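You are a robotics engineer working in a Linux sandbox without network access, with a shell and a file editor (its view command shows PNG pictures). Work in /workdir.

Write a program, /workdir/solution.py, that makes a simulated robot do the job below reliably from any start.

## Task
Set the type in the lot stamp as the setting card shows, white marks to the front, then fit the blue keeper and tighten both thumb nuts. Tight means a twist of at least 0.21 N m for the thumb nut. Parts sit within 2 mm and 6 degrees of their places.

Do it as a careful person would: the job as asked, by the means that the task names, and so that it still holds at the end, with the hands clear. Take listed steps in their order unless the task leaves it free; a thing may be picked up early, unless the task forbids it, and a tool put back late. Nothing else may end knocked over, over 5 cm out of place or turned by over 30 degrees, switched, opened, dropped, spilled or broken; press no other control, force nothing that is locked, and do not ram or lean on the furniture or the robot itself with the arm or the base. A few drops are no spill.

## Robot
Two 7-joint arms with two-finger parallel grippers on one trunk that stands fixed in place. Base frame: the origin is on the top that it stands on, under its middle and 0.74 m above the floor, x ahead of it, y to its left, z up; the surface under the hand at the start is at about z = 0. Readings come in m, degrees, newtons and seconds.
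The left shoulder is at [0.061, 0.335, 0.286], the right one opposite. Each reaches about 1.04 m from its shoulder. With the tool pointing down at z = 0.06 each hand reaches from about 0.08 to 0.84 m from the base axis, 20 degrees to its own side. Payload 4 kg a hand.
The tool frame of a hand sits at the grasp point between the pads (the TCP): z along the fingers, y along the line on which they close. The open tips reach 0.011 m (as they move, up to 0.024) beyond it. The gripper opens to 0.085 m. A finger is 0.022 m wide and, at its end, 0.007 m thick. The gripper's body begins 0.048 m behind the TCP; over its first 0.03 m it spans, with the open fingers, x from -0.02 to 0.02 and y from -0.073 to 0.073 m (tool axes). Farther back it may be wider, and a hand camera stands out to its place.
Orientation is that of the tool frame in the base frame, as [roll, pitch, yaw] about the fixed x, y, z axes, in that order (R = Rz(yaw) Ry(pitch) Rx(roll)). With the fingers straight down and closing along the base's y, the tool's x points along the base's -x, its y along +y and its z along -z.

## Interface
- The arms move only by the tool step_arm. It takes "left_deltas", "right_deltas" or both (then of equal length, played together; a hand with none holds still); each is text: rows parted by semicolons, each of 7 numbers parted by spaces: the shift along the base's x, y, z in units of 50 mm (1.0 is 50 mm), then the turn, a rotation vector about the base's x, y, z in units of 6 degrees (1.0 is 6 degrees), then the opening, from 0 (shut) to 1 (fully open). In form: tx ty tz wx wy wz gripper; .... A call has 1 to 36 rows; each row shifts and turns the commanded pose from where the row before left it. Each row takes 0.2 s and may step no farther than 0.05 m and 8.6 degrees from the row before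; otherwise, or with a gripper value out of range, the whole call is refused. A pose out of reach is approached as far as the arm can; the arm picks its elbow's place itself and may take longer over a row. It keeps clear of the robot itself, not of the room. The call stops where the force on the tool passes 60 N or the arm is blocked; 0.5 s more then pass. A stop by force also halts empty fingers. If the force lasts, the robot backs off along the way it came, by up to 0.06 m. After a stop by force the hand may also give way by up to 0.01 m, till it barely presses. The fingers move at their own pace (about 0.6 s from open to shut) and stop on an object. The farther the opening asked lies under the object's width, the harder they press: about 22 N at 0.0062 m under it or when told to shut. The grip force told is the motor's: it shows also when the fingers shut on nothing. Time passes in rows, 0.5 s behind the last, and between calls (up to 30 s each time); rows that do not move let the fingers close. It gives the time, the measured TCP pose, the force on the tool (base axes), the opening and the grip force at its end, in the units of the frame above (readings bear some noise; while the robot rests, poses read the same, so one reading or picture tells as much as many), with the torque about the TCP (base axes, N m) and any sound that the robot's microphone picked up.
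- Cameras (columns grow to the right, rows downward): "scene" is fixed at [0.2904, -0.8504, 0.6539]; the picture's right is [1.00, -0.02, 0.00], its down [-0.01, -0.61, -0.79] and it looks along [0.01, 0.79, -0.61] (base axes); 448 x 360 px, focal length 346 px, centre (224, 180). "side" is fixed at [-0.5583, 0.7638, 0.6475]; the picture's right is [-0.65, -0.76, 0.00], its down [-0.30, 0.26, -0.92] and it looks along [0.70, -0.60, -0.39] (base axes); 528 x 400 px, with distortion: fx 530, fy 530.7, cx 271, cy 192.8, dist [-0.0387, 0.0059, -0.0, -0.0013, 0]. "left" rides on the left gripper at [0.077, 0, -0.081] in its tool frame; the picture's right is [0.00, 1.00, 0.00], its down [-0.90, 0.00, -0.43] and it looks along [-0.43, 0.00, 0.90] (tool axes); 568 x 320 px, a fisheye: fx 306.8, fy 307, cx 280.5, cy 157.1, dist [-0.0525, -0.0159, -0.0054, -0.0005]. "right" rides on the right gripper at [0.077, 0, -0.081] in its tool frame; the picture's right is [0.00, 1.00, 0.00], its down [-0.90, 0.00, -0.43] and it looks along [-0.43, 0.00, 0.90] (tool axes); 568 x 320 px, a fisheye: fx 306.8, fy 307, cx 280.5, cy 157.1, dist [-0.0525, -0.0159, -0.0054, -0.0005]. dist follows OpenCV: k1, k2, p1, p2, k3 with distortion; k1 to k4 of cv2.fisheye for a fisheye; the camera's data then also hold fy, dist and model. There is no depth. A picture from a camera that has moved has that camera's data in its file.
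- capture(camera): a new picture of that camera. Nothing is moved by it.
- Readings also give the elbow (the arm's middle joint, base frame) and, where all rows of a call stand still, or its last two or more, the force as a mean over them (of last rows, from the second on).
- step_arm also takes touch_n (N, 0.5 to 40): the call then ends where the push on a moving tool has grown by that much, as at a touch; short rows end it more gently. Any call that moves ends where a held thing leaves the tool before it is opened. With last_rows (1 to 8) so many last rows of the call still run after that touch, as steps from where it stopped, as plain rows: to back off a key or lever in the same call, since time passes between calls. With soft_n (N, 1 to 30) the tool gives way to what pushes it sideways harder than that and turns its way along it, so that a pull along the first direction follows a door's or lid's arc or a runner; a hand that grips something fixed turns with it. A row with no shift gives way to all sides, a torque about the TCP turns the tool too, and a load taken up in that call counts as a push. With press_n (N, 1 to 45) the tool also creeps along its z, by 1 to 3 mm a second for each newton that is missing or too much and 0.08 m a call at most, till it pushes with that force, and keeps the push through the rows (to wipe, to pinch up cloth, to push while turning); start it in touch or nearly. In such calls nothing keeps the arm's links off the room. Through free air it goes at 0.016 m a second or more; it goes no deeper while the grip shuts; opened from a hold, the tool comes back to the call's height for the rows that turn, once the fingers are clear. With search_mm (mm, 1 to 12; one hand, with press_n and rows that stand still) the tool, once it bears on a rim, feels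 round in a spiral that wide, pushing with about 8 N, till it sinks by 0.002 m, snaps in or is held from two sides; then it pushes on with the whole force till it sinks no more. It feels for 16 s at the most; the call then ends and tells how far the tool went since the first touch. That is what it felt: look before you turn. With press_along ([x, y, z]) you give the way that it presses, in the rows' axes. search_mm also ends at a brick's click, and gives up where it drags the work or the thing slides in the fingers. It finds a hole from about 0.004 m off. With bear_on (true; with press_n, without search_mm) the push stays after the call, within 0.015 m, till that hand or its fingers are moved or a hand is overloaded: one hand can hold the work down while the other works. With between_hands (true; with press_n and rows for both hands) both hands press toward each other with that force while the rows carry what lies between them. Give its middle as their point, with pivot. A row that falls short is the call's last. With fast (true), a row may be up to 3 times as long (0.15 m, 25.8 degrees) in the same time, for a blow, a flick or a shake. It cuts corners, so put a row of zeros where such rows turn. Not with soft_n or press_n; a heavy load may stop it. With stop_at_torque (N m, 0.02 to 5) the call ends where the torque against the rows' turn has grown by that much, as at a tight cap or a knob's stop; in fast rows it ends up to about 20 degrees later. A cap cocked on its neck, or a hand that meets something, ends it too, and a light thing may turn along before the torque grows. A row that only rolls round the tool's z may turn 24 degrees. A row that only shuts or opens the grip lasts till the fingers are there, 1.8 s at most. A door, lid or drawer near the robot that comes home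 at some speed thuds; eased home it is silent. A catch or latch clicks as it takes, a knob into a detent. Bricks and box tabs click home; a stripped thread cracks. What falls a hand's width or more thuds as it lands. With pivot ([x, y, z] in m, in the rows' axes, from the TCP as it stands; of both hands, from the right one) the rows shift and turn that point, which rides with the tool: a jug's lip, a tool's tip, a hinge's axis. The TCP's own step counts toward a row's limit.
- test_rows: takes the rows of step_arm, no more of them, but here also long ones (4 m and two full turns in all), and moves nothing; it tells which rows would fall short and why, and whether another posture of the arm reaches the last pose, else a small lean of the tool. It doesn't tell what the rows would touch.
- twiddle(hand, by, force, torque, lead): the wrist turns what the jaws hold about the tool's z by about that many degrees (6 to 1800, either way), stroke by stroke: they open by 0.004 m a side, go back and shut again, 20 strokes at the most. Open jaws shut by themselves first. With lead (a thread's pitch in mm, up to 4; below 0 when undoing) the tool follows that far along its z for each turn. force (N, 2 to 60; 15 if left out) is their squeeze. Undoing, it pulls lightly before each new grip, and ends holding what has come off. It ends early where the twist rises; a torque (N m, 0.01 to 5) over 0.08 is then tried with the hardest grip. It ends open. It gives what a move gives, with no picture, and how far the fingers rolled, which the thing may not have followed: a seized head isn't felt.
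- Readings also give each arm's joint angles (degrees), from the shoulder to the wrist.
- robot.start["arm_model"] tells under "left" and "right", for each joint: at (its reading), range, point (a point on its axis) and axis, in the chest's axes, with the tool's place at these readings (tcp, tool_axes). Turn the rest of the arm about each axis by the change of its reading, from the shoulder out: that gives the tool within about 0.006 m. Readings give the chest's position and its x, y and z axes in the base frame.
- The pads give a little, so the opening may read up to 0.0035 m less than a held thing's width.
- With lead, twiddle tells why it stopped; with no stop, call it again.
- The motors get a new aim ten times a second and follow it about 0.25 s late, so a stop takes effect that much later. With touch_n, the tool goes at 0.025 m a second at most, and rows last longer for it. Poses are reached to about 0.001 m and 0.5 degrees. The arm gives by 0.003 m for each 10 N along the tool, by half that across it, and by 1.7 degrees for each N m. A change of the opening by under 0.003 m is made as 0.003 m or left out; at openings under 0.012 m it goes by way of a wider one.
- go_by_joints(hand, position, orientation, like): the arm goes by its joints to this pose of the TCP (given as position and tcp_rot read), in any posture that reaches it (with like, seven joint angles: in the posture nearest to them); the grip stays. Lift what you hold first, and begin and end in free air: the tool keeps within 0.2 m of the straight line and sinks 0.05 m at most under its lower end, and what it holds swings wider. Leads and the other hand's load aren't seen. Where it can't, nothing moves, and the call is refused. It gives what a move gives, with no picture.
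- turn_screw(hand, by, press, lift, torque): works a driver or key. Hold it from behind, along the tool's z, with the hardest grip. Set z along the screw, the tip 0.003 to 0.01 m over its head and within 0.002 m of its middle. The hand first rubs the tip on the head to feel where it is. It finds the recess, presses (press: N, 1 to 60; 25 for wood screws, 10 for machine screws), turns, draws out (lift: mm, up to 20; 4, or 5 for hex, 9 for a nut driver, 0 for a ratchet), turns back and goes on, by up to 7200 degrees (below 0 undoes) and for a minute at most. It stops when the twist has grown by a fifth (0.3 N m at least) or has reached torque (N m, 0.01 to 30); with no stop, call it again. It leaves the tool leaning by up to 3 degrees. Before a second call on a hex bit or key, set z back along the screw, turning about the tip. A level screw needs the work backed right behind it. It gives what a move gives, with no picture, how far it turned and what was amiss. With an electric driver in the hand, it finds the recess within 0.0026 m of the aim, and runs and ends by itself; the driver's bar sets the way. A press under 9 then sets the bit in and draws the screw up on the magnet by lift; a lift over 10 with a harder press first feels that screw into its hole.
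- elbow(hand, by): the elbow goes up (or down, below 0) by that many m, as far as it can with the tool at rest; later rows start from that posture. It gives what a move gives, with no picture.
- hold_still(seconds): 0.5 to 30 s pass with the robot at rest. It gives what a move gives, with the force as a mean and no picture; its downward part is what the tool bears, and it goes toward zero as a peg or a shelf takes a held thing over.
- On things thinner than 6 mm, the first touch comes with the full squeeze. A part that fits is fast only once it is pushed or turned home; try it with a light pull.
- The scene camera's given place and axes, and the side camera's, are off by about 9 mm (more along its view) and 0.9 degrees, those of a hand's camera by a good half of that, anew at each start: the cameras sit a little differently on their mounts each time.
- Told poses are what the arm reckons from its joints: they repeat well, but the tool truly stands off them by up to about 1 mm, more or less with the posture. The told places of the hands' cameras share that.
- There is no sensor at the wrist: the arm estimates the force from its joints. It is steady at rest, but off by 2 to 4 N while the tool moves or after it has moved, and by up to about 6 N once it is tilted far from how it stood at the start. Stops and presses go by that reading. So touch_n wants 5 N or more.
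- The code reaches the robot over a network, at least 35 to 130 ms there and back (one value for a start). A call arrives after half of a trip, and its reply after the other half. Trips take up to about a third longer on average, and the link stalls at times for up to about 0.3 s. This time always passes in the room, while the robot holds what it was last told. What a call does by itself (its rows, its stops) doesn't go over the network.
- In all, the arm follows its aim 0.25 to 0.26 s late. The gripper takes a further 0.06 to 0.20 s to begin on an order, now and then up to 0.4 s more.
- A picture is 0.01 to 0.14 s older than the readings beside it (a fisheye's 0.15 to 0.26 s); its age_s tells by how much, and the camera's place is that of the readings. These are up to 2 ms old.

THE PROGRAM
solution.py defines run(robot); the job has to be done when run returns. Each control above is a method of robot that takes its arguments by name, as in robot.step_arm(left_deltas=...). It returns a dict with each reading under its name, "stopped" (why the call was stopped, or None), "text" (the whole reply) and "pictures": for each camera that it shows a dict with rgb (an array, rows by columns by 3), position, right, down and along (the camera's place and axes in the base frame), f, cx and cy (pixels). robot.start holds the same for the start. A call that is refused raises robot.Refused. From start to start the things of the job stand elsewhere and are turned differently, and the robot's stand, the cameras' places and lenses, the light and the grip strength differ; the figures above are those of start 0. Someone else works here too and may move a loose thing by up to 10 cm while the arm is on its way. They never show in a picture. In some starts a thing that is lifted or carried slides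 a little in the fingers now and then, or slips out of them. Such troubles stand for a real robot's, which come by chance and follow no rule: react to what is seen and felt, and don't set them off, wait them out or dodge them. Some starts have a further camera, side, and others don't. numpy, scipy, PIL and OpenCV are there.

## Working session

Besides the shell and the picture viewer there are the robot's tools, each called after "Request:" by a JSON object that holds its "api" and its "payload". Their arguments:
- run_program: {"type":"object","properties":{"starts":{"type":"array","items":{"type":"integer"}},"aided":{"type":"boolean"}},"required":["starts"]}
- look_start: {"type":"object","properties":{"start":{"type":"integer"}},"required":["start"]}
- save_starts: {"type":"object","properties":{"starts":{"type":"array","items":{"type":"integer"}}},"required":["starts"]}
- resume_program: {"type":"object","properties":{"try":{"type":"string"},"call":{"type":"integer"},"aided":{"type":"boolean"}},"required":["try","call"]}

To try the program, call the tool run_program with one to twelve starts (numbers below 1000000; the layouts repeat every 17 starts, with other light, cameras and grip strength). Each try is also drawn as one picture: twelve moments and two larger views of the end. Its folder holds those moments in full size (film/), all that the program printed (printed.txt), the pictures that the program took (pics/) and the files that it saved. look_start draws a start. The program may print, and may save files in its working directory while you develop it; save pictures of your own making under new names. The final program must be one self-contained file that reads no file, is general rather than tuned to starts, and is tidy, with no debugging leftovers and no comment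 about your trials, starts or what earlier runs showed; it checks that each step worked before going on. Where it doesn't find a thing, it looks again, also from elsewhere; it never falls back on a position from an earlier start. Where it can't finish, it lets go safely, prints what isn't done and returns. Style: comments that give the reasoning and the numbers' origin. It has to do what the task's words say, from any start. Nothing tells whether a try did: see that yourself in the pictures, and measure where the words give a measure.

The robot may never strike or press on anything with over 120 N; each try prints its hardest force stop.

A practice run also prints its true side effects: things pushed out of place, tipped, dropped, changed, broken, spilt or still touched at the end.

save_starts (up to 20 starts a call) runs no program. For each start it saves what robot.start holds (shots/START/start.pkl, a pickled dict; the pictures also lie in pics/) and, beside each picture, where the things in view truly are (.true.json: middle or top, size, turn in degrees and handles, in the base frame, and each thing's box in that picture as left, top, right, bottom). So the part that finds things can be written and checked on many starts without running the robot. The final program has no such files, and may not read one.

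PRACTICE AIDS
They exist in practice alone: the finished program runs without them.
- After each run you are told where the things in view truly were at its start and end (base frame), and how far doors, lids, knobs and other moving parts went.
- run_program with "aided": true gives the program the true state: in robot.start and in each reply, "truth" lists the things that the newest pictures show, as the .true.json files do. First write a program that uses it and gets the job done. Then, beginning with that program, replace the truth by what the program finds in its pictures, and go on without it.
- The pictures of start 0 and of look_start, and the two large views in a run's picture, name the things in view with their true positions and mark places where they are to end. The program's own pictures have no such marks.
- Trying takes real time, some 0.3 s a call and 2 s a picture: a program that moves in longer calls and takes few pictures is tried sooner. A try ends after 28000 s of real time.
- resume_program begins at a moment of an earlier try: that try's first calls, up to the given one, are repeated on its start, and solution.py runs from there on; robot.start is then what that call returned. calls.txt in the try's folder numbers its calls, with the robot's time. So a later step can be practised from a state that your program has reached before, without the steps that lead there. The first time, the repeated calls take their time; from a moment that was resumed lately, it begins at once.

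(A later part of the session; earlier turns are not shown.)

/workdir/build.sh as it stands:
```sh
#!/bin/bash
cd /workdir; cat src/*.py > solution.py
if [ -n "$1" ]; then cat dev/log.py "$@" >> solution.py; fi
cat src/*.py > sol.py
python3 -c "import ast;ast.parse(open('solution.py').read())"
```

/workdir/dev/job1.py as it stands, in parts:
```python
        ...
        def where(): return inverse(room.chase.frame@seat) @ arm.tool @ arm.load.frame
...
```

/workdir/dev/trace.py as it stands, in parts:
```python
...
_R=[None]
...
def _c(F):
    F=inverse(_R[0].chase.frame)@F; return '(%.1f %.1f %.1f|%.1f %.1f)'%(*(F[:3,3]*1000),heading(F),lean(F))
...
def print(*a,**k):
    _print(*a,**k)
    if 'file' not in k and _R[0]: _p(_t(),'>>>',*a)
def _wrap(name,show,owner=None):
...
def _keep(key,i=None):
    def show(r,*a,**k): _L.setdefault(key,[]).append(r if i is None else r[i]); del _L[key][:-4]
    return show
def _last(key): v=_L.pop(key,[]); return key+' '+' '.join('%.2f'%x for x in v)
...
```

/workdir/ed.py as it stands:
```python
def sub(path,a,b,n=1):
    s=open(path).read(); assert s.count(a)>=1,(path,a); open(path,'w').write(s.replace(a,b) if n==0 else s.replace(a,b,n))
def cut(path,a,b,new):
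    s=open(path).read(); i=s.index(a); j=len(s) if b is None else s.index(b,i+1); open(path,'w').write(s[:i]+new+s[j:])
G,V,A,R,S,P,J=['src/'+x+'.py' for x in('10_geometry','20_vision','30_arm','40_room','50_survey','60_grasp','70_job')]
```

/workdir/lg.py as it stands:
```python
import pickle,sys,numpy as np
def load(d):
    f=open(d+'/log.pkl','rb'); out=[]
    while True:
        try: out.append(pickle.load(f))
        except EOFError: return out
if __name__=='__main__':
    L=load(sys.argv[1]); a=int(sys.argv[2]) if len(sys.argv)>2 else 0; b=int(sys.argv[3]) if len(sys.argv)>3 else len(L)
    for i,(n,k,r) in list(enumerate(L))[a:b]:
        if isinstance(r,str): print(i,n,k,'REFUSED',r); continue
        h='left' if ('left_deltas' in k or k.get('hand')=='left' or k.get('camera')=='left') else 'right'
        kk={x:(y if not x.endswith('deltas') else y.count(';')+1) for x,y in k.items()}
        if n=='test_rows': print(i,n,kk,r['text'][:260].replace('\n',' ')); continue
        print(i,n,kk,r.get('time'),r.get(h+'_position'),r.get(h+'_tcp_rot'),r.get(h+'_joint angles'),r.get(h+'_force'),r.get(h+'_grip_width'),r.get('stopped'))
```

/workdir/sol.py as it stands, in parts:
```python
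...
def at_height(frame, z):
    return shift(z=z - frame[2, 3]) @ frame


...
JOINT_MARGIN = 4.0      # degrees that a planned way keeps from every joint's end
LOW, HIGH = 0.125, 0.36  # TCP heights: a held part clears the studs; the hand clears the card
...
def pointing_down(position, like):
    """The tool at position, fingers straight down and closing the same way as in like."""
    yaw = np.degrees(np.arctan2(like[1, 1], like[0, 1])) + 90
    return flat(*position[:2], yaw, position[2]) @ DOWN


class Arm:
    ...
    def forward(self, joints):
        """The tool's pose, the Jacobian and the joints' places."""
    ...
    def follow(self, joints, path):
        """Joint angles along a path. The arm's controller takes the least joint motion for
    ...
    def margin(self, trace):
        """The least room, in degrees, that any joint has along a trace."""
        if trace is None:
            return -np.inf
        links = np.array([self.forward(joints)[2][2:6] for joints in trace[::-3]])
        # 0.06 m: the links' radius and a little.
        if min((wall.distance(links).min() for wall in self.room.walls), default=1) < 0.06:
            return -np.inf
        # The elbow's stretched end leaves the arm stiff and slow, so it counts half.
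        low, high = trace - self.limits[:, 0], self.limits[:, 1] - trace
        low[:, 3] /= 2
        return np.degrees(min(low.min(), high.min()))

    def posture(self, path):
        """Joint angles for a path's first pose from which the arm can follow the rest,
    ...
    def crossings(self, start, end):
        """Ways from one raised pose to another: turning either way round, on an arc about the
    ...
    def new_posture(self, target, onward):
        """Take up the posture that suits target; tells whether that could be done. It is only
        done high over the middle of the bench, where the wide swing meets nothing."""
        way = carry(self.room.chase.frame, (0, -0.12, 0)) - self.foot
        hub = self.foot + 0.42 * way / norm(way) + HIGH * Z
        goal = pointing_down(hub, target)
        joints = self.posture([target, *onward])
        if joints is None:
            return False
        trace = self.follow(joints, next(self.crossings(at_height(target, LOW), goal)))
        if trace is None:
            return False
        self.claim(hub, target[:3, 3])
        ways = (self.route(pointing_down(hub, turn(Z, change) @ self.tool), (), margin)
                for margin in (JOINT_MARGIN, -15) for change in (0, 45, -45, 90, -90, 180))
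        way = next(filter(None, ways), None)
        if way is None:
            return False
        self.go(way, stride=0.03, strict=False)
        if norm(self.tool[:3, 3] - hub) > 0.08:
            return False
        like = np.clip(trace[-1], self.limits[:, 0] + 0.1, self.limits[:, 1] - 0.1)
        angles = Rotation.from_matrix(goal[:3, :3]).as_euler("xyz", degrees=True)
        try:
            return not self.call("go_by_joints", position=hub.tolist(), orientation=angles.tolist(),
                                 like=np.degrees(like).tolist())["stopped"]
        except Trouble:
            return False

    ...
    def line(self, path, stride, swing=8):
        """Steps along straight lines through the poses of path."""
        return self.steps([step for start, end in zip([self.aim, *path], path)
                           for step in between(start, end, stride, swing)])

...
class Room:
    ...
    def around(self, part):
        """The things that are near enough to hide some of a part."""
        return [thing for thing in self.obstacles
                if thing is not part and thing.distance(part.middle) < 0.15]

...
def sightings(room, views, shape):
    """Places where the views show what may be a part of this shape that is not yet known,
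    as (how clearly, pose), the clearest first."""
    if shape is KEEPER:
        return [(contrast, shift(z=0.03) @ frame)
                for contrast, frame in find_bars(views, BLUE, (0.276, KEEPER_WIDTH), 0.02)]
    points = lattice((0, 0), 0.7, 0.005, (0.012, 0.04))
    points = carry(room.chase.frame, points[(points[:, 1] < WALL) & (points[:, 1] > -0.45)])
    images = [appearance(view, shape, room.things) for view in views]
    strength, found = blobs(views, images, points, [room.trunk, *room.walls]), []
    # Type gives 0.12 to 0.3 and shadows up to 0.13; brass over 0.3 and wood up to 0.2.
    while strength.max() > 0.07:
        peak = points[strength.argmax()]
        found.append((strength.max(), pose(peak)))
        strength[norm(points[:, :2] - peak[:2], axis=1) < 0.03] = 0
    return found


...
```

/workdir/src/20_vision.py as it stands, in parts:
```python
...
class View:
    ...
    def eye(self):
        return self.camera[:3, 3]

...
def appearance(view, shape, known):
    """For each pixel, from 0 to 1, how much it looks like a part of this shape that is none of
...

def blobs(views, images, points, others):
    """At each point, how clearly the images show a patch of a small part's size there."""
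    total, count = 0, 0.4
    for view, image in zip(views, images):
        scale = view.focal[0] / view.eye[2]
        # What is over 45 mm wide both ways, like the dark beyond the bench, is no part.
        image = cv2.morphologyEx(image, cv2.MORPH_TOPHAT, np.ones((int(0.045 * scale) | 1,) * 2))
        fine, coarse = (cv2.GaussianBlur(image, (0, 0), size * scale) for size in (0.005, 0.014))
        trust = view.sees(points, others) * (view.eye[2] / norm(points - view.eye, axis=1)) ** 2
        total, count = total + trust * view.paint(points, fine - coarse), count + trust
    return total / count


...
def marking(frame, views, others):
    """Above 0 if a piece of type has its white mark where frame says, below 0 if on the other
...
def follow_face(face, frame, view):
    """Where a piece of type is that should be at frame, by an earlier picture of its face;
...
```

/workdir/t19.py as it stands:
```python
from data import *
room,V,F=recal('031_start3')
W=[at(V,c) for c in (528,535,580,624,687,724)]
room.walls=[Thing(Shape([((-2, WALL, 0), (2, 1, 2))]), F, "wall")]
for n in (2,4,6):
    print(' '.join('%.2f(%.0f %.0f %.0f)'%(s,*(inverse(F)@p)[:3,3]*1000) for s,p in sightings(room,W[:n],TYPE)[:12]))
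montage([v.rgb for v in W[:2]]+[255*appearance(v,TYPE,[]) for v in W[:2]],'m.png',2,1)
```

View /workdir/m.png

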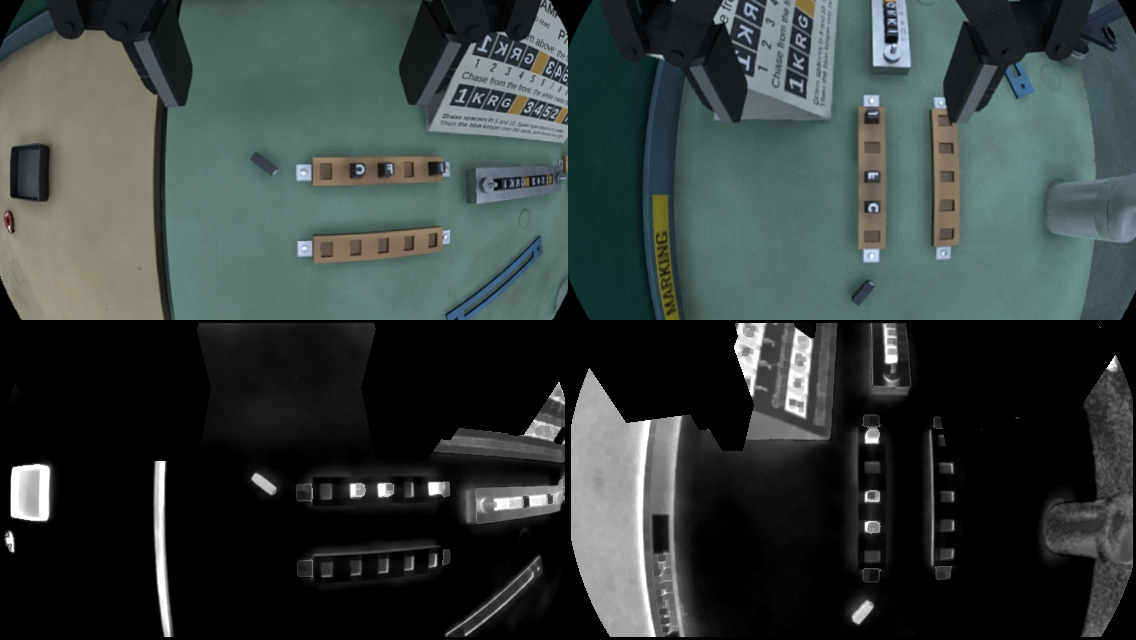

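```bash
cd /workdir && cat > e.py <<'EOF'
from ed import *
sub(V,'''        # What is over 45 mm wide both ways, like the dark beyond the bench, is no part.
        image = cv2.morphologyEx(image, cv2.MORPH_TOPHAT, np.ones((int(0.045 * scale) | 1,) * 2))
''','')
sub(V,'''def blobs(views''','''def short_things(view, image):
    """An image without what is over 70 mm long, like the bench's edge: no small part is."""
    half = int(0.035 * view.focal[0] / view.eye[2])
    long = np.zeros_like(image)
    for angle in np.radians(range(0, 180, 12)):
        end = np.round(half * np.array([np.cos(angle), np.sin(angle)])).astype(int)
        stick = cv2.line(np.zeros((2 * half + 1,) * 2, np.uint8), half - end, half + end, 1)
        long = np.maximum(long, cv2.dilate(cv2.erode(image, stick), stick[::-1, ::-1]))
    return image - long


def blobs(views''')
sub(S,'''    images = [appearance(view, shape, room.things) for view in views]
''','''    images = [short_things(view, appearance(view, shape, room.things)) for view in views]
''')
EOF
python3 e.py && ./build.sh && time python3 t19.py; python3 - <<'EOF'
import lg,collections
L=lg.load('runs/031_start3')
for i in list(range(700,735))+[800,900,1000,1100,1200,1260,1262,1264]:
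    n,k,r=L[i]
    if n=='test_rows': print(i,n,list(k),r['text'][:260].replace('\n',' '))
    elif isinstance(r,dict): print(i,n,list(k),r.get('left_position'),r.get('right_position'),r.get('left_joint angles'),r.get('stopped'))
EOF
```

```text
0.39(-220 30 40) 0.31(-470 45 12) 0.28(-340 35 12) 0.28(-305 30 40) 0.20(-90 0 40) 0.17(-55 0 12) 0.17(25 5 40) 0.16(55 5 12) 0.14(-25 0 12) 0.13(-260 -80 40) 0.13(-220 -75 40) 0.13(-300 -80 40)
0.40(-220 30 40) 0.33(-470 45 12) 0.30(-340 30 12) 0.30(-300 30 40) 0.24(245 25 40) 0.22(280 40 12) 0.22(-90 0 40) 0.21(30 5 40) 0.20(60 5 12) 0.18(-60 5 12) 0.14(-30 5 12) 0.14(60 155 40)
0.39(-220 30 40) 0.36(-470 45 12) 0.31(-300 30 40) 0.29(-340 30 40) 0.24(245 25 40) 0.22(280 40 12) 0.21(-90 5 40) 0.19(20 290 40) 0.19(55 295 12) 0.18(90 295 12) 0.17(30 0 40) 0.17(-60 0 12)
700 test_rows ['right_deltas'] every row is in reach
701 step_arm ['right_deltas'] [-0.0434, 0.7161, 0.3598] [0.2359, 0.5197, 0.1151] [-54.8, 20.3, 72.6, 85.0, -19.5, 88.6, -101.9] None
702 hold_still ['seconds'] [-0.0434, 0.7161, 0.3598] [0.236, 0.5195, 0.1154] [-54.8, 20.3, 72.6, 85.0, -19.5, 88.6, -101.9] None
703 capture ['camera'] None None None None
704 test_rows ['right_deltas'] every row is in reach
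705 step_arm ['right_deltas'] [-0.0434, 0.7161, 0.3597] [0.4074, -0.5305, 0.3601] [-54.8, 20.3, 72.6, 85.0, -19.4, 88.6, -101.9] None
706 test_rows ['left_deltas'] every row is in reach
707 step_arm ['left_deltas'] [0.2215, 0.6069, 0.1517] [0.4074, -0.5308, 0.3601] [-45.5, 14.9, 17.8, 123.0, -6.9, 43.0, 55.0] None
708 step_arm ['left_deltas'] [0.2323, 0.5953, 0.1396] [0.4074, -0.5307, 0.3601] [-45.6, 15.9, 14.2, 124.6, -6.0, 40.3, 63.9] None
709 hold_still ['seconds'] [0.2322, 0.5954, 0.1396] [0.4074, -0.5308, 0.3601] [-45.6, 15.9, 14.2, 124.6, -6.0, 40.2, 63.9] None
710 capture ['camera'] None None None None
711 test_rows ['left_deltas'] every row is in reach
712 step_arm ['left_deltas'] [0.5887, 0.578, 0.1684] [0.4073, -0.5308, 0.3601] [-30.5, 44.3, -10.7, 66.9, 8.0, 69.5, 109.9] None
713 hold_still ['seconds'] [0.5886, 0.5781, 0.1685] [0.4074, -0.5308, 0.3601] [-30.5, 44.3, -10.7, 67.0, 8.0, 69.4, 109.9] None
714 capture ['camera'] None None None None
715 test_rows ['left_deltas'] every row is in reach
716 step_arm ['left_deltas'] [0.2959, 0.024, 0.3379] [0.4074, -0.5307, 0.3602] [25.7, 13.2, -33.8, 88.2, 7.4, 80.9, 30.0] None
717 step_arm ['left_deltas'] [0.262, -0.0412, 0.3583] [0.4074, -0.5307, 0.3601] [36.6, 18.4, -35.4, 78.5, 10.5, 86.4, 18.6] None
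718 step_arm ['left_deltas'] [0.2604, -0.0399, 0.3605] [0.4074, -0.5308, 0.3601] [36.5, 18.1, -35.5, 78.5, 10.4, 86.6, 18.6] None
719 go_by_joints ['hand', 'position', 'orientation', 'like'] [0.2602, -0.0396, 0.3596] [0.4074, -0.5308, 0.3601] [18.7, 30.0, -73.7, 78.1, -151.1, -92.5, -88.5] None
720 elbow ['hand', 'by'] [0.2597, -0.0395, 0.3601] [0.4074, -0.5307, 0.3601] [38.2, 17.6, -33.3, 78.7, -170.2, -86.5, -70.6] None
721 test_rows ['right_deltas'] every row is in reach
722 step_arm ['right_deltas'] [0.2599, -0.0394, 0.36] [0.494, -0.07, 0.3385] [38.1, 17.6, -33.4, 78.7, -170.2, -86.5, -70.6] None
723 hold_still ['seconds'] [0.2599, -0.0394, 0.36] [0.4941, -0.0702, 0.3386] [38.1, 17.6, -33.4, 78.7, -170.2, -86.5, -70.6] None
724 capture ['camera'] None None None None
725 test_rows ['right_deltas'] every row is in reach
726 step_arm ['right_deltas'] [0.2598, -0.0397, 0.36] [0.407, -0.5305, 0.3609] [38.1, 17.7, -33.4, 78.7, -170.2, -86.5, -70.7] None
727 test_rows ['right_deltas'] right hand would fall short: row 7, 8, 9, 10, 11, 12, 13, 14, 15, 16, 17, 18, 19, 20 (row 7: the arm would meet the other arm; short by 0.005 m and 1.0 degrees; another posture of the arm reaches the last pose)
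728 test_rows ['right_deltas'] right hand would fall short: row 7, 8, 9, 10, 11, 12, 13, 14, 15, 16, 17, 18, 19 (row 7: the arm would meet the other arm; short by 0.02 m and 5.0 degrees; another posture of the arm reaches the last pose)
729 test_rows ['right_deltas'] right hand would fall short: row 7, 8, 9, 10, 11, 12, 13, 14, 15, 16, 17, 18, 19 (row 7: the arm would meet the other arm; short by 0.022 m and 5.0 degrees; another posture of the arm reaches the last pose)
730 step_arm ['right_deltas'] [0.2599, -0.0395, 0.36] [0.4941, -0.0704, 0.3385] [38.1, 17.7, -33.4, 78.7, -170.2, -86.5, -70.7] None
731 test_rows ['right_deltas'] right hand would fall short: row 10, 11, 12, 13, 14, 15, 16, 17, 18, 19, 20, 21 (row 10: the arm would meet the other arm; short by 0.028 m and 7.0 degrees; another posture of the arm reaches the last pose)
732 test_rows ['right_deltas'] right hand would fall short: row 9, 10, 11, 12, 13, 14, 15, 16, 17, 18, 19, 20, 21 (row 9: the arm would meet the other arm; short by 0.028 m and 7.0 degrees; another posture of the arm reaches the last pose)
733 test_rows ['right_deltas'] right hand would fall short: row 10, 11, 12, 13, 14, 15, 16, 17, 18, 19, 20, 21 (row 10: the arm would meet the other arm; short by 0.03 m and 8.0 degrees; another posture of the arm reaches the last pose)
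734 test_rows ['right_deltas'] right hand would fall short: row 9, 10, 11, 12, 13, 14, 15, 16, 17, 18, 19, 20, 21 (row 9: the arm would meet the other arm; short by 0.029 m and 8.0 degrees; another posture of the arm reaches the last pose)
800 test_rows ['right_deltas'] right hand would fall short: row 7, 8, 9, 10, 11, 12, 13, 14, 15, 16, 17, 18, 19 (row 7: the arm would meet the other arm; short by 0.016 m and 4.0 degrees; another posture of the arm reaches the last pose)
900 test_rows ['right_deltas'] right hand would fall short: row 12, 13, 14, 15, 16, 17, 18 (row 12: the arm would meet the other arm; short by 0.015 m and 18.0 degrees; no clear posture reaches the last pose from here; it does with the tool turned by [0.0, 15.0, 0.0] degrees about the base 
1000 test_rows ['right_deltas'] right hand would fall short: row 9, 10, 11, 12, 13, 14 (row 9: the arm would meet the other arm; short by 0.022 m and 18.0 degrees; no clear posture reaches the last pose from here; it does with the tool turned by [0.0, 15.0, 0.0] degrees about the base axes)
1100 test_rows ['right_deltas'] right hand would fall short: row 9, 10, 11, 12, 13, 14 (row 9: the arm would meet the other arm; short by 0.022 m and 18.0 degrees; no clear posture reaches the last pose from here; it does with the tool turned by [0.0, 15.0, 0.0] degrees about the base axes)
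1200 test_rows ['right_deltas'] right hand would fall short: row 7, 8, 9, 10, 11, 12, 13, 14, 15, 16, 17, 18 (row 7: the arm would meet the other arm; short by 0.018 m and 17.0 degrees; no clear posture reaches the last pose from here; it does with the tool turned by [-10.0, 11.0, 4.0] degre
1260 test_rows ['right_deltas'] right hand would fall short: row 9, 10, 11, 12, 13, 14 (row 9: the arm would meet the other arm; short by 0.022 m and 18.0 degrees; no clear posture reaches the last pose from here; it does with the tool turned by [0.0, 15.0, 0.0] degrees about the base axes)
1262 test_rows ['right_deltas'] right hand would fall short: row 9, 10, 11, 12, 13, 14 (row 9: the arm would meet the other arm; short by 0.007 m and 6.0 degrees; no clear posture reaches the last pose from here; it does with the tool turned by [0.0, 15.0, 0.0] degrees about the base axes)
1264 test_rows ['right_deltas'] right hand would fall short: row 9, 10, 11, 12, 13, 14 (row 9: the arm would meet the other arm; short by 0.022 m and 18.0 degrees; no clear posture reaches the last pose from here; it does with the tool turned by [0.0, 15.0, 0.0] degrees about the base axes)
real	0m4.532s
user	0m5.042s
sys	0m0.675s
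```

```bash
cd /workdir && python3 - <<'EOF'
import lg,glob,numpy as np
for d in sorted(glob.glob('runs/0[23]*')):
    try: L=lg.load(d)
    except Exception as e: continue
    prev=None
    for i,(n,k,r) in enumerate(L):
        if n=='go_by_joints':
            h=k['hand']
            print(d,i,h,np.round(k['like']),'->',r if isinstance(r,str) else (np.round(r[h+'_joint angles']),r['stopped']),'from',np.round(prev[h+'_joint angles']))
        if isinstance(r,dict) and 'left_joint angles' in r: prev=r
print(L[0][2]['arm_model']['left']['range'])
EOF
```

```text
runs/026_start3 232 right [  56.   15.   -1.   80.    0.   86. -147.] -> (array([  57.,   15.,    0.,   80.,    0.,   86., -147.]), None) from [ 57.  15.  -0.  80.   0.  86. 123.]
runs/026_start3 262 right [ 94.  18.  52.  81. -14.  88. -42.] -> (array([ 90.,  17.,  47.,  81., -13.,  87., -44.]), None) from [52. 15. -6. 79.  2. 86. 32.]
runs/026_start3 291 right [ 61.  15.   5.  80.  -1.  86. 125.] -> (array([ 61.,  15.,   6.,  80.,  -1.,  86., 124.]), None) from [ 73.  15.  22.  80.  -6.  86. 129.]
runs/026_start3 314 right [ 18.  25. -61.  78.  22.  89. 103.] -> (array([ 19.,  24., -60.,  78.,  21.,  89., 103.]), None) from [ 101.   22.   67.   81.  -21.   90. -126.]
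runs/026_start3 318 right [-169.  -50.   72.   81.   51.  110.  -16.] -> it found no way there; nothing moved from [ 30.  18. -38.  79.  11.  86. 112.]
runs/026_start3 321 right [ 13.  34. -82.  78.  34.  95. 169.] -> (array([-79., -44., -79.,  78., -45., 106., -12.]), None) from [ 30.  18. -38.  79.  12.  87. 112.]
runs/026_start3 326 right [  17.   54. -111.   78.   56.  111.  160.] -> (array([  16.,   52., -108.,   78.,   54.,  112.,  163.]), None) from [-79. -43. -80.  78. -44. 106. -12.]
runs/026_start3 331 right [-169.   21.   64.   81.  -19.   89.  169.] -> it found no way there; nothing moved from [  50.   15.   -9.   79.    2.   86. -149.]
runs/026_start3 341 right [-169.   23.   69.   81.  -21.   90.   55.] -> it found no way there; nothing moved from [101.  23.  68.  81. -22.  90. 145.]
runs/026_start3 345 right [-169.   23.   68.   81.  -21.   90.   55.] -> it found no way there; nothing moved from [ 91.  17.  47.  81. -12.  87. 136.]
runs/026_start3 348 right [-169.   21.   64.   81.  -19.   89.  169.] -> it found no way there; nothing moved from [ 91.  17.  47.  81. -12.  87. 136.]
runs/026_start3 351 right [ 54.  15.  -4.  79.   1.  86. 169.] -> (array([  15.,   28.,  -69.,   78., -154.,  -91.,   99.]), None) from [ 90.  18.  47.  81. -12.  87. 136.]
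runs/027_start1 31 right [ 68.  15.   0.  80.  -0.  86. 113.] -> (array([ 66.,  15.,  -2.,  80.,   1.,  86., 112.]), None) from [ 43.  18. -35.  79.  10.  86. 103.]
runs/027_start1 39 right [  68.   15.    1.   80.   -0.   86. -157.] -> (array([  68.,   15.,    0.,   80.,   -0.,   86., -157.]), None) from [ 66.  15.  -2.  80.   1.  86. 112.]
runs/027_start1 100 right [ 69.  15.   3.  80.  -1.  86. 113.] -> (array([ 70.,  15.,   4.,  80.,  -1.,  86., 114.]), None) from [ 70.  15.   4.  80.  -1.  86. 114.]
runs/027_start1 116 right [  29.   24.  -60.   78.   21.   89. -169.] -> (array([  32.,   22.,  -54.,   78.,   18.,   88., -174.]), None) from [76. 15. 12. 80. -3. 86. 26.]
runs/027_start1 175 right [ 104.   18.   52.   81.  -14.   88. -143.] -> it found no way there; nothing moved from [ -78.  -21. -124.   79.  -18.   89.   88.]
runs/027_start2 125 right [57. 15. -0. 80.  0. 86. 33.] -> (array([56., 15., -1., 79.,  0., 86., 33.]), None) from [  80.   16.   32.   80.   -8.   87. -139.]
runs/027_start2 132 right [  57.   15.   -0.   80.    0.   86. -147.] -> (array([  58.,   14.,    1.,   80.,   -0.,   86., -147.]), None) from [54. 15. -3. 80.  1. 86. 33.]
runs/027_start2 186 right [ 93.  18.  52.  81. -14.  88. -42.] -> (array([ 91.,  18.,  48.,  81., -13.,  88., -43.]), None) from [ 37.  17. -27.  79.   7.  86.  26.]
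runs/028_start2 371 right [57. 15. -0. 80.  0. 86. 33.] -> (array([54., 15., -4., 80.,  1., 86., 32.]), None) from [  70.   15.   17.   80.   -4.   86. -142.]
runs/029_start5 28 right [  63.   15.   22.   80.   -6.   86. -169.] -> (array([  93.,   50.,  112.,   81.,  -50.,  113., -175.]), None) from [ 10.  23. -57.  78.  19.  89. 115.]
runs/029_start5 64 right [ 51.  15.   8.  80.  -2.  86. 136.] -> (array([ 48.,  15.,   4.,  80.,  -1.,  86., 135.]), None) from [ 14.  20. -45.  79.  14.  87.  76.]
runs/029_start5 365 left [ 67.  15.   1.  80.  -0.  86. -96.] -> (array([ 65.,  15.,  -3.,  80.,   0.,  86., -96.]), None) from [ 50.  16. -24.  79.   6.  86.  17.]
runs/029_start7 182 right [58. 15.  0. 80. -0. 86. 33.] -> (array([57., 15., -0., 80.,  0., 86., 33.]), None) from [60. 14.  4. 80. -1. 86. 78.]
runs/029_start7 252 right [  19.   24.  -59.   78.   20.   89. -167.] -> (array([  20.,   24.,  -58.,   78.,   20.,   89., -166.]), None) from [  77.   15.   28.   80.   -7.   86. -140.]
runs/029_start7 265 right [ 18.  25. -61.  78.  22.  89.  12.] -> (array([ 20.,  24., -59.,  78.,  20.,  89.,  14.]), None) from [ 107.   28.   82.   82.  -28.   93. -163.]
runs/029_start7 311 right [58. 15.  0. 80. -0. 86. 33.] -> (array([55., 15., -3., 80.,  1., 86., 32.]), None) from [  21.   23.  -56.   78.   19.   88. -165.]
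runs/029_start8 453 right [ 20.  23. -57.  78.  19.  89. -71.] -> (array([ 19.,  24., -59.,  78.,  20.,  89., -72.]), None) from [  69.   15.   16.   80.   -4.   86. -143.]
runs/030_start1 31 right [ 68.  15.   0.  80.  -0.  86. 113.] -> (array([ 65.,  15.,  -3.,  80.,   1.,  86., 112.]), None) from [ 43.  18. -35.  78.  10.  87. 103.]
runs/030_start1 39 right [  68.   15.    1.   80.   -0.   86. -157.] -> (array([  68.,   15.,    1.,   80.,   -0.,   86., -157.]), None) from [ 65.  15.  -3.  80.   1.  86. 112.]
runs/030_start1 104 right [ 69.  15.   3.  80.  -1.  86. 113.] -> (array([ 70.,  14.,   3.,  80.,  -1.,  86., 113.]), None) from [ 62.  15.  -7.  80.   2.  86. 111.]
runs/030_start1 120 right [  29.   24.  -60.   78.   21.   89. -169.] -> (array([  32.,   22.,  -54.,   78.,   18.,   88., -174.]), None) from [79. 15. 16. 80. -4. 86. 26.]
runs/030_start1 184 right [ 104.   18.   52.   81.  -14.   88. -143.] -> it found no way there; nothing moved from [ -78.  -22. -123.   78.  -18.   90.   88.]
runs/030_start1 432 right [ 30.  24. -58.  78.  20.  89. -12.] -> (array([ 31.,  23., -56.,  78.,  19.,  89., -11.]), None) from [  86.   15.   26.   80.   -6.   86. -151.]
runs/030_start1 538 left [62. 15. -3. 80.  1. 86. 25.] -> (array([62., 15., -4., 80.,  1., 86., 24.]), None) from [ 100.   18.   50.   81.  -14.   88. -122.]
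runs/030_start11 19 right [ 44.  15.  -4.  79.   1.  86. 133.] -> (array([ 42.,  15.,  -6.,  79.,   2.,  86., 132.]), None) from [ 23.  18. -33.  79.   9.  86.  80.]
runs/030_start11 72 right [ 49.  15.   5.  80.  -1.  86. 136.] -> (array([ 46.,  15.,   1.,  80.,  -0.,  86., 134.]), None) from [ -90.  -42.  -81.   78.  -43.  105. -137.]
runs/030_start11 286 left [ 67.  15.   0.  80.  -0.  86. 113.] -> (array([ 65.,  15.,  -2.,  80.,   1.,  86., 112.]), None) from [ 47.  17. -27.  79.   8.  86.  16.]
runs/030_start11 351 left [  74.   15.    9.   80.   -2.   86. -154.] -> (array([  74.,   14.,    9.,   80.,   -2.,   86., -154.]), None) from [ 57.  15. -13.  79.   3.  86.  98.]
runs/030_start11 524 left [ 61.  15.  -7.  79.   2.  86. 111.] -> (array([ 60.,  15., -10.,  79.,   2.,  86., 111.]), None) from [ 39.  19. -39.  79.  12.  87.  12.]
runs/030_start11 664 right [  8.  24. -59.  78.  20.  89.  52.] -> (array([  9.,  23., -56.,  78.,  19.,  89.,  53.]), None) from [  72.   16.   36.   81.   -9.   86. -126.]
runs/030_start11 672 right [  8.  24. -59.  78.  20.  89.  82.] -> (array([  7.,  24., -60.,  78.,  21.,  89.,  82.]), None) from [  22.   18.  -33.   79.   10.   86. -145.]
runs/030_start11 930 right [  72.   16.   35.   81.   -9.   86. -127.] -> (array([  70.,   15.,   33.,   81.,   -8.,   86., -128.]), None) from [ 20.  18. -37.  78.  11.  87. -57.]
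runs/030_start11 996 left [ 28.  24. -60.  78.  21.  89.   4.] -> (array([ 29.,  24., -59.,  78.,  21.,  89.,   4.]), None) from [ 48.  16. -26.  79.   7.  86.  16.]
runs/030_start16 69 right [ 51.  15.   8.  80.  -2.  86. 136.] -> (array([ 47.,  15.,   3.,  80.,  -1.,  86., 135.]), None) from [-111.  -18. -142.   79.  -10.   87.  102.]
runs/031_start1 31 right [ 68.  15.   0.  80.  -0.  86. 113.] -> (array([ 65.,  15.,  -3.,  80.,   1.,  86., 112.]), None) from [ 43.  18. -35.  78.  10.  87. 103.]
runs/031_start1 39 right [  68.   15.    1.   80.   -0.   86. -157.] -> (array([  68.,   14.,    0.,   80.,    0.,   86., -157.]), None) from [ 65.  15.  -3.  80.   0.  86. 112.]
runs/031_start1 104 right [ 69.  15.   3.  80.  -1.  86. 113.] -> (array([ 69.,  14.,   2.,  80.,  -1.,  85., 113.]), None) from [ 66.  15.  -2.  80.   0.  85. 112.]
runs/031_start1 131 right [  29.   24.  -60.   78.   21.   89. -169.] -> (array([  32.,   22.,  -54.,   78.,   18.,   88., -174.]), None) from [92. 16. 34. 81. -8. 86. 76.]
runs/031_start1 143 right [ 28.  25. -62.  78.  22.  89.   2.] -> (array([ 29.,  24., -60.,  78.,  21.,  89.,   3.]), None) from [114.  24.  72.  81. -22.  91. 136.]
runs/031_start11 19 right [ 44.  15.  -4.  79.   1.  86. 133.] -> (array([ 41.,  15.,  -7.,  79.,   2.,  86., 132.]), None) from [ 23.  18. -34.  79.  10.  86.  79.]
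runs/031_start3 220 right [ 20.  23. -58.  78.  20.  89.  14.] -> (array([ 21.,  23., -56.,  78.,  19.,  89.,  15.]), None) from [ 107.   36.   94.   81.  -36.  100. -154.]
runs/031_start3 676 right [57. 15.  0. 80. -0. 86. 33.] -> (array([54., 15., -4., 79.,  1., 86., 32.]), None) from [ 40.  16. -23.  79.   6.  86. 117.]
runs/031_start3 719 left [  54.   15.  -10.   79.    2.   86. -169.] -> (array([  19.,   30.,  -74.,   78., -151.,  -92.,  -88.]), None) from [ 36.  18. -36.  78.  10.  87.  19.]
[[-175.0, 175.0], [-126.0, 126.0], [-175.0, 175.0], [2.0, 145.0], [-175.0, 175.0], [-117.0, 117.0], [-175.0, 175.0]]
```

```bash
cd /workdir && cat > e.py <<'EOF'
from ed import *
sub(A,'''        # The elbow's stretched end leaves the arm stiff and slow, so it counts half.
        low, high = trace - self.limits[:, 0], self.limits[:, 1] - trace
''','''        # The wrist may bend either way. The elbow's stretched end leaves the arm stiff and
        # slow, so it counts half.
        trace = np.where(np.arange(7) == 5, np.abs(trace), trace)
        low, high = trace - self.limits[:, 0], self.limits[:, 1] - trace
''')
sub(A,'''        goal = pointing_down(hub, target)
        joints = self.posture([target, *onward])
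        if joints is None:
            return False
        trace = self.follow(joints, next(self.crossings(at_height(target, LOW), goal)))
        if trace is None:
            return False
''','''        joints = self.posture([target, *onward])
        way = next(self.crossings(at_height(target, LOW), pointing_down(hub, target)))
        trace = None if joints is None else self.follow(joints, way)
        if trace is None:
            return False
        # The last joint only rolls the hand. Asked for a roll near its stop, the robot would
        # choose a posture of its own.
        like = np.r_[trace[-1, :6], np.clip(trace[-1, 6], -2.5, 2.5)]
        if self.margin(like[None]) < JOINT_MARGIN:
            return False
''')
sub(A,'''        like = np.clip(trace[-1], self.limits[:, 0] + 0.1, self.limits[:, 1] - 0.1)
        angles = Rotation.from_matrix(goal[:3, :3]).as_euler("xyz", degrees=True)
''','''        angles = Rotation.from_matrix(self.forward(like)[0][:3, :3]).as_euler("xyz", degrees=True)
''')
EOF
python3 e.py && ./build.sh && cat dry.py mock.py | head -150
```

```text
import sys,time,numpy as np,lay
from sol import *
from mock import Mock
SEAT={}
for row,(x0,y) in zip(('12345','7CFGJ','KPR'),((-.384,-.08),(-.384,.03),(.216,.03))):
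    for i,c in enumerate(row): SEAT[c]=(x0+.042*i,y)
CARDS={0:(0.568,-0.075,-85)}
def world(n):
    m=Mock(n); room=Room(m); T=lay.truths(n); C=lay.chase_of(T)
    room.chase=Thing(CHASE,C,'chase'); room.things=[room.chase]+[Thing(HOLDER,C@shift(x,y),'holder') for x,y in((-.3,-.08),(-.3,.03),(.3,.03))]
    room.things+=[Thing(TYPE,C@shift(*SEAT[c],.008),c) for c in SEAT]
    room.walls=[Thing(Shape([((-2,.33,0),(2,1,2))]),C)]
    card=C@shift(0,.14)
    for t in T:
        F=flat(*t['centre'][:2],t['yaw'])
        if 'card' in t['name']: card=F@shift(0,-.0965)
        if 'nut' in t['name']: room.things.append(Thing(NUT,F,'nut'))
        if 'keeper' in t['name']: room.things.append(Thing(KEEPER,F,'keeper'))
        if 'spacer' in t['name']:
            if t['tilt']==90: F=F@shift(z=.01)@turn(X,90)@shift(z=-.017)
            if t['tilt']==61: F=F@shift(z=.014)@turn(Y,-61)@shift(z=-.017)
            room.things.append(Thing(SPACER,F,'_'))
    room.walls.append(Thing(CARD,card@turn(X,62)))
    room.worker=room.arms[n!=10]
    for a in room.arms: a.calibrated=True
    return m,room
def do(m,room,part,goals,log):
    for k in range(4):
        t=time.time(); final=True
        mv=direct_move(room,part,goals)
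        if mv is None: final=False; mv=detour(room,part)
        if mv is None: log.append(part.name+':NONE'); return
        a=mv.arm; log.append('%s:%s%d/%d%s'%(part.name,a.name[0],slant(mv.pick).round(),slant(mv.place).round(),'' if final else '*'))
        try:
            a.set_grip(.085); a.travel(overhead(mv.pick),[mv.pick]); a.set_grip(mv.grasp.width); a.go([mv.pick]); room.things.remove(part); a.load=part; a.hold=inverse(mv.grasp.tool)
            a.go([overhead(mv.pick)]); a.travel(overhead(mv.place),[mv.place]); a.go([mv.place]); a.load=None; part.frame=mv.goal; part.set_aside=True; room.things.append(part); a.go([overhead(mv.place)])
        except Trouble as e: log.append('TROUBLE(%s)'%e); a.load=None; return
        if time.time()-t>8: log.append('[%ds]'%(time.time()-t))
        if final: return
if __name__=='__main__':
  for n in map(int,sys.argv[1:]):
    t=time.time(); m,room=world(n); C=room.chase.frame; log=[]; done=[]
    for a in room.arms: a.go([at_height(a.tool,.36)])
    for c,x in list(zip('1KRG_3452_7P',POCKETS))+[('keeper',0),('nut',-.122),('nut',.122)]:
        p=[t for t in room.things if t.name==c and t not in done][0]; done.append(p)
        G=C@shift(x,0,{'keeper':.046,'nut':.054}.get(c,.02))
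        do(m,room,p,G,log)
    print(n,' '.join(log),'|',round(m.t),m.calls,round(m.least,3),m.bad,round(time.time()-t))
"""Kinematic stand-in built from the published arm model, for checking plans offline."""
import numpy as np,pickle
from sol import *
import lay
class Mock:
    class Refused(Exception): pass
    def __init__(s,n):
        s.start=lay.start(n); s.R=Room(s); s.arms={a.name:a for a in s.R.arms}
        s.q={k:a.joints for k,a in s.arms.items()}; s.w={k:.085 for k in s.q}; s.t=0; s.calls={}; s.least=1; s.bad=[]
    def cnt(s,k): s.calls[k]=s.calls.get(k,0)+1
    def reply(s,stopped=None):
        r={'time':s.t,'stopped':stopped,'text':''}
        for k,a in s.arms.items():
            T,_,p=a.forward(s.q[k]); r[k+'_position']=T[:3,3].tolist(); r[k+'_tcp_rot']=Rotation.from_matrix(T[:3,:3]).as_euler('xyz',True).tolist()
            r[k+'_joint angles']=np.degrees(s.q[k]).round(2).tolist(); r[k+'_grip_width']=s.w[k]; r[k+'_elbow']=p[3]; r[k+'_force']=[0,0,0]
        return r
    def skel(s,k,q):
        T,_,p=s.arms[k].forward(q); P=[s.arms[k].foot,p[1],p[3],p[5],carry(T,(0,0,-.06))]
        return np.vstack([np.linspace(a,b,8) for a,b in zip(P,P[1:])]+[carry(T,[(.06,0,-.1)])])
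    def gap(s,k,q):
        o='left' if k=='right' else 'right'
        return norm(s.skel(k,q)[:,None]-s.skel(o,s.q[o])[None],axis=2).min()-.095
    def sim(s,kw):
        k='left' if 'left_deltas' in kw else 'right'; a=s.arms[k]; T=a.forward(s.q[k])[0]; path=[]
        for r in kw[k+'_deltas'].split(';'):
            v=np.array(r.split(),float); T=advance(T,v[:3]*.05,np.radians(v[3:6]*6)); path.append(T)
        tr=a.follow(s.q[k],path)
        ok=tr is not None and (tr>a.limits[:,0]-.1*np.eye(7)[5]).all() and (tr<a.limits[:,1]).all()
        g=min(s.gap(k,q) for q in tr[::-2]) if ok else 0
        return k,tr,ok,g,len(path),v[6]
    def test_rows(s,**kw):
        s.cnt('test'); k,tr,ok,g,n,_=s.sim(kw); return {'text':'every row is in reach' if ok and g>.01 else 'fall short'}
    def step_arm(s,**kw):
        s.cnt('step'); k,tr,ok,g,n,w=s.sim(kw); s.t+=n*.2+.5; s.w[k]=w*.085
        if not ok: s.bad.append('limit'); return s.reply('blocked')
        s.least=min(s.least,g); s.q[k]=tr[-1]; return s.reply()
    def hold_still(s,seconds): s.t+=seconds; return s.reply()
    def elbow(s,hand,by):
        s.cnt('elbow'); a=s.arms[hand]; q=s.q[hand]; T=a.forward(q)[0]
        for _ in range(60):
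            _,J,p=a.forward(q); n=np.linalg.svd(J)[2][-1]
            c=[a.follow(q+d*.05*n,[T]) for d in(1,-1)]; c=[t[-1] for t in c if t is not None and (t[-1]>a.limits[:,0]).all() and (t[-1]<a.limits[:,1]).all()]
            c=[x for x in c if a.forward(x)[2][3,2]>p[3,2]+1e-5]
            if not c: break
            q=c[0]
        s.q[hand]=q; s.t+=3; return s.reply()
    def go_by_joints(s,hand,position,like,orientation):
        s.cnt('joints'); a=s.arms[hand]; tr=a.follow(np.radians(like),[pose(position,Rotation.from_euler('xyz',orientation,True).as_matrix())])
        if tr is None: raise s.Refused('no')
        s.q[hand]=tr[-1]; s.t+=5; return s.reply()
```

```bash
cd /workdir && python3 dry.py 0 10 | cut -c1-330 && cat >> dev/trace.py <<'EOF'
_wrap('set_front',lambda r,room,p,v:'%s %.2f %s'%(_c(p.frame),marking(p.frame,v,room.around(p)),p.tumbled) if room.fitted or p.tumbled or marking(p.frame,v,room.around(p))<.15 or p.frame[:3,0]@room.chase.frame[:3,0]<0 else None)
_wrap('follow_face',_keep('like',1))
_wrap('sight_nut',lambda r,room,nut,v:'%s %s %s %s'%(r,_c(nut.frame),_last('sup'),_last('like')))
_wrap('check_row',lambda r,room:' '.join(_M))
_M=[]
_wrap('marking',lambda r,f,v,o:_M.append('%.2f'%r) if len(_R[0].fitted)==12 else None)
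EOF
./build.sh dev/trace.py; python3 -m pyflakes sol.py 2>&1 | head
```

```text
0 1:r8/8 K:r0/0 R:r0/0 G:r0/0 _:r0/0 3:r0/0 4:r0/0 5:r0/0 2:r0/0 _:r0/0 7:r16/16 P:r0/0 keeper:r10/10 nut:l0/0 nut:l0/0 | 263 {'step': 126, 'test': 32} 0.101 [] 4
10 1:l0/0 K:l0/0 R:l0/0 G:l0/0 _:l30/30* _:l0/0 3:l0/0 4:l0/0 5:l0/0 2:l0/0 _:l30/60* _:l8/8 7:l0/0 P:l0/0 keeper:l10/10 nut:l0/0 nut:l0/0 | 294 {'step': 142, 'test': 36} 0.114 [] 11
python3.13: No module named pyflakes
```

Request:
{"api": "run_program", "payload": {"starts": [1,3,10,16]}}

```text
start 1: the program ran to its end; ended at 1856 s after 864 calls; force stops 0; side effects: none; picture: runs/035_start1/film.png
truly, at the start (base frame, m): letter p type middle [0.355, -0.238, 0.027], turned -90.0 degrees; figure seven type middle [0.355, 0.404, 0.027], turned -90.0 degrees; brass spacer middle [0.273, -0.47, 0.017], turned 72.0 degrees; figure two type middle [0.245, 0.362, 0.027], turned -90.0 degrees; figure five type middle [0.245, 0.236, 0.027], turned -90.0 degrees; figure four type middle [0.245, 0.278, 0.027], turned -90.0 degrees; figure three type middle [0.245, 0.32, 0.027], turned -90.0 degrees; brass spacer middle [0.163, -0.267, 0.017], turned -56.0 degrees; letter g type middle [0.355, 0.278, 0.027], turned -90.0 degrees; letter r type middle [0.355, -0.28, 0.027], turned -90.0 degrees; letter k type middle [0.355, -0.196, 0.027], turned -90.0 degrees; figure one type middle [0.245, 0.404, 0.027], turned -90.0 degrees; keeper plate middle [0.142, 0.067, 0.004], turned 72.0 degrees; thumb nut middle [0.183, -0.113, 0.008], turned -79.0 degrees; thumb nut middle [0.231, -0.308, 0.008], turned 155.0 degrees; setting card middle [0.555, -0.096, 0.133], turned -91.0 degrees
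truly, at the end (base frame, m): letter p type middle [0.325, -0.073, 0.039], turned -90.0 degrees; figure seven type middle [0.325, -0.056, 0.039], turned -90.0 degrees; brass spacer middle [0.325, -0.039, 0.037], turned -89.0 degrees; figure two type middle [0.325, -0.022, 0.039], turned -90.0 degrees; figure five type middle [0.325, -0.005, 0.039], turned -90.0 degrees; figure four type middle [0.325, 0.012, 0.039], turned -90.0 degrees; figure three type middle [0.325, 0.029, 0.039], turned -90.0 degrees; brass spacer middle [0.325, 0.046, 0.037], turned -90.0 degrees; letter g type middle [0.325, 0.063, 0.039], turned -90.0 degrees; letter r type middle [0.325, 0.08, 0.039], turned -90.0 degrees; letter k type middle [0.325, 0.097, 0.039], turned -90.0 degrees; figure one type middle [0.325, 0.114, 0.039], turned -90.0 degrees; keeper plate middle [0.325, 0.021, 0.05], turned -90.0 degrees; thumb nut middle [0.325, 0.142, 0.062], turned 172.0 degrees; thumb nut middle [0.325, -0.102, 0.062], turned 39.0 degrees; type chase middle [0.325, 0.02, 0.033], turned -90.0 degrees
Trying again for pocket 7: the piece of type has slipped out of the fingers.
Trying again for pocket 11: the piece of type has slipped out of the fingers.
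The stamp is set, the keeper is on and both nuts are tight.

start 3: the program ran to its end; ended at 1333 s after 655 calls; force stops 0; side effects: none; picture: runs/035_start3/film.png
truly, at the start (base frame, m): letter p type middle [0.405, -0.288, 0.027], turned -90.0 degrees; figure seven type middle [0.405, 0.354, 0.027], turned -90.0 degrees; brass spacer middle [0.286, -0.148, 0.017], turned -107.0 degrees; figure two type middle [0.295, 0.312, 0.027], turned -90.0 degrees; figure five type middle [0.295, 0.186, 0.027], turned -90.0 degrees; figure four type middle [0.295, 0.228, 0.027], turned -90.0 degrees; figure three type middle [0.295, 0.27, 0.027], turned -90.0 degrees; brass spacer middle [0.226, -0.161, 0.017], turned 90.0 degrees; letter g type middle [0.405, 0.228, 0.027], turned -90.0 degrees; letter r type middle [0.405, -0.33, 0.027], turned -90.0 degrees; letter k type middle [0.405, -0.246, 0.027], turned -90.0 degrees; figure one type middle [0.295, 0.354, 0.027], turned -90.0 degrees; keeper plate middle [0.184, 0.002, 0.004], turned -67.0 degrees; thumb nut middle [0.351, -0.272, 0.008], turned -85.0 degrees; thumb nut middle [0.337, -0.379, 0.008], turned -39.0 degrees; setting card middle [0.556, -0.028, 0.133], turned -91.0 degrees
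truly, at the end (base frame, m): letter p type middle [0.375, -0.123, 0.039], turned -89.0 degrees; figure seven type middle [0.375, -0.107, 0.039], turned -90.0 degrees; brass spacer middle [0.375, -0.09, 0.037], turned 90.0 degrees; figure two type middle [0.375, -0.073, 0.039], turned -89.0 degrees; figure five type middle [0.375, -0.056, 0.039], turned -90.0 degrees; figure four type middle [0.375, -0.038, 0.039], turned -90.0 degrees; figure three type middle [0.375, -0.022, 0.039], turned -90.0 degrees; brass spacer middle [0.375, -0.005, 0.037], turned -90.0 degrees; letter g type middle [0.375, 0.013, 0.039], turned -90.0 degrees; letter r type middle [0.375, 0.029, 0.039], turned -91.0 degrees; letter k type middle [0.375, 0.047, 0.039], turned -90.0 degrees; figure one type middle [0.375, 0.063, 0.039], turned -90.0 degrees; keeper plate middle [0.375, -0.03, 0.05], turned 90.0 degrees; thumb nut middle [0.375, 0.092, 0.062], turned 156.0 degrees; thumb nut middle [0.375, -0.152, 0.062], turned -152.0 degrees; type chase middle [0.375, -0.03, 0.033], turned -90.0 degrees
Trying again for pocket 8: the piece of type has slipped out of the fingers.
Trying again for pocket 8: the piece of type has slipped out of the fingers.
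Trying again for the keeper: the keeper is not in its place.
The stamp is set, the keeper is on and both nuts are tight.

start 10: the program ran to its end; ended at 2110 s after 948 calls; force stops 0; side effects: none; picture: runs/035_start10/film.png
truly, at the start (base frame, m): letter p type middle [0.224, -0.066, 0.027], turned -135.0 degrees; figure seven type middle [0.678, 0.388, 0.027], turned -135.0 degrees; brass spacer middle [0.09, -0.063, 0.017], turned -131.0 degrees; figure two type middle [0.571, 0.436, 0.027], turned -135.0 degrees; figure five type middle [0.482, 0.347, 0.027], turned -135.0 degrees; figure four type middle [0.511, 0.377, 0.027], turned -135.0 degrees; figure three type middle [0.541, 0.406, 0.027], turned -135.0 degrees; brass spacer middle [0.12, -0.08, 0.01], turned 40.0 degrees; letter g type middle [0.589, 0.299, 0.027], turned -135.0 degrees; letter r type middle [0.194, -0.096, 0.027], turned -135.0 degrees; letter k type middle [0.254, -0.036, 0.027], turned -135.0 degrees; figure one type middle [0.6, 0.466, 0.027], turned -135.0 degrees; keeper plate middle [0.268, 0.386, 0.004], turned 9.0 degrees; thumb nut middle [0.211, 0.074, 0.008], turned -155.0 degrees; thumb nut middle [0.123, 0.069, 0.008], turned 55.0 degrees; setting card middle [0.49, -0.034, 0.133], turned -131.0 degrees
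truly, at the end (base frame, m): letter p type middle [0.319, 0.072, 0.039], turned -135.0 degrees; figure seven type middle [0.331, 0.084, 0.039], turned -136.0 degrees; brass spacer middle [0.404, 0.156, 0.037], turned -136.0 degrees; figure two type middle [0.355, 0.108, 0.039], turned -135.0 degrees; figure five type middle [0.367, 0.12, 0.039], turned -136.0 degrees; figure four type middle [0.38, 0.132, 0.039], turned -135.0 degrees; figure three type middle [0.391, 0.144, 0.039], turned -134.0 degrees; brass spacer middle [0.343, 0.096, 0.037], turned -135.0 degrees; letter g type middle [0.416, 0.168, 0.039], turned -135.0 degrees; letter r type middle [0.428, 0.18, 0.039], turned -135.0 degrees; letter k type middle [0.44, 0.192, 0.039], turned -135.0 degrees; figure one type middle [0.452, 0.204, 0.039], turned -135.0 degrees; keeper plate middle [0.386, 0.138, 0.05], turned -135.0 degrees; thumb nut middle [0.299, 0.052, 0.062], turned 137.0 degrees; thumb nut middle [0.472, 0.224, 0.062], turned -113.0 degrees; type chase middle [0.385, 0.138, 0.033], turned -135.0 degrees
Trying again for pocket 5: the spacer has slipped out of the fingers.
Trying again for pocket 5: the spacer has slipped out of the fingers.
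Trying again for pocket 10: the spacer has slipped out of the fingers.
Trying again for pocket 10: the spacer has slipped out of the fingers.
Trying again for the left thumb nut: the nut is not on its stud.
Trying again for the left thumb nut: the nut is not on its stud.
The stamp is set, the keeper is on and both nuts are tight.

start 16: the program ran to its end; ended at 1339 s after 623 calls; force stops 0; side effects: none; picture: runs/035_start16/film.png
truly, at the start (base frame, m): letter p type middle [0.405, -0.388, 0.027], turned -90.0 degrees; figure seven type middle [0.405, 0.254, 0.027], turned -90.0 degrees; brass spacer middle [0.218, -0.386, 0.017], turned 57.0 degrees; figure two type middle [0.295, 0.212, 0.027], turned -90.0 degrees; figure five type middle [0.295, 0.086, 0.027], turned -90.0 degrees; figure four type middle [0.295, 0.128, 0.027], turned -90.0 degrees; figure three type middle [0.295, 0.17, 0.027], turned -90.0 degrees; brass spacer middle [0.435, -0.223, 0.017], turned 155.0 degrees; letter g type middle [0.405, 0.128, 0.027], turned -90.0 degrees; letter r type middle [0.405, -0.43, 0.027], turned -90.0 degrees; letter k type middle [0.405, -0.346, 0.027], turned -90.0 degrees; figure one type middle [0.295, 0.254, 0.027], turned -90.0 degrees; keeper plate middle [0.128, 0.069, 0.004], turned 102.0 degrees; thumb nut middle [0.305, -0.27, 0.008], turned -57.0 degrees; thumb nut middle [0.293, -0.474, 0.008], turned -123.0 degrees; setting card middle [0.597, -0.196, 0.133], turned -88.0 degrees
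truly, at the end (base frame, m): letter p type middle [0.375, -0.223, 0.039], turned -90.0 degrees; figure seven type middle [0.375, -0.206, 0.039], turned -91.0 degrees; brass spacer middle [0.375, -0.19, 0.037], turned -90.0 degrees; figure two type middle [0.375, -0.173, 0.039], turned -91.0 degrees; figure five type middle [0.375, -0.156, 0.039], turned -89.0 degrees; figure four type middle [0.375, -0.138, 0.039], turned -90.0 degrees; figure three type middle [0.375, -0.122, 0.039], turned -90.0 degrees; brass spacer middle [0.375, -0.104, 0.037], turned -90.0 degrees; letter g type middle [0.375, -0.087, 0.039], turned -90.0 degrees; letter r type middle [0.375, -0.071, 0.039], turned -90.0 degrees; letter k type middle [0.375, -0.053, 0.039], turned -90.0 degrees; figure one type middle [0.375, -0.037, 0.039], turned -91.0 degrees; keeper plate middle [0.375, -0.13, 0.05], turned -90.0 degrees; thumb nut middle [0.375, -0.008, 0.062], turned -163.0 degrees; thumb nut middle [0.375, -0.252, 0.062], turned 121.0 degrees; type chase middle [0.375, -0.13, 0.033], turned -90.0 degrees
Trying again for pocket 1: the piece of type has slipped.
Trying again for pocket 5: the spacer has slipped out of the fingers.
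Trying again for pocket 11: the piece of type has slipped out of the fingers.
The stamp is set, the keeper is on and both nuts are tight.
```

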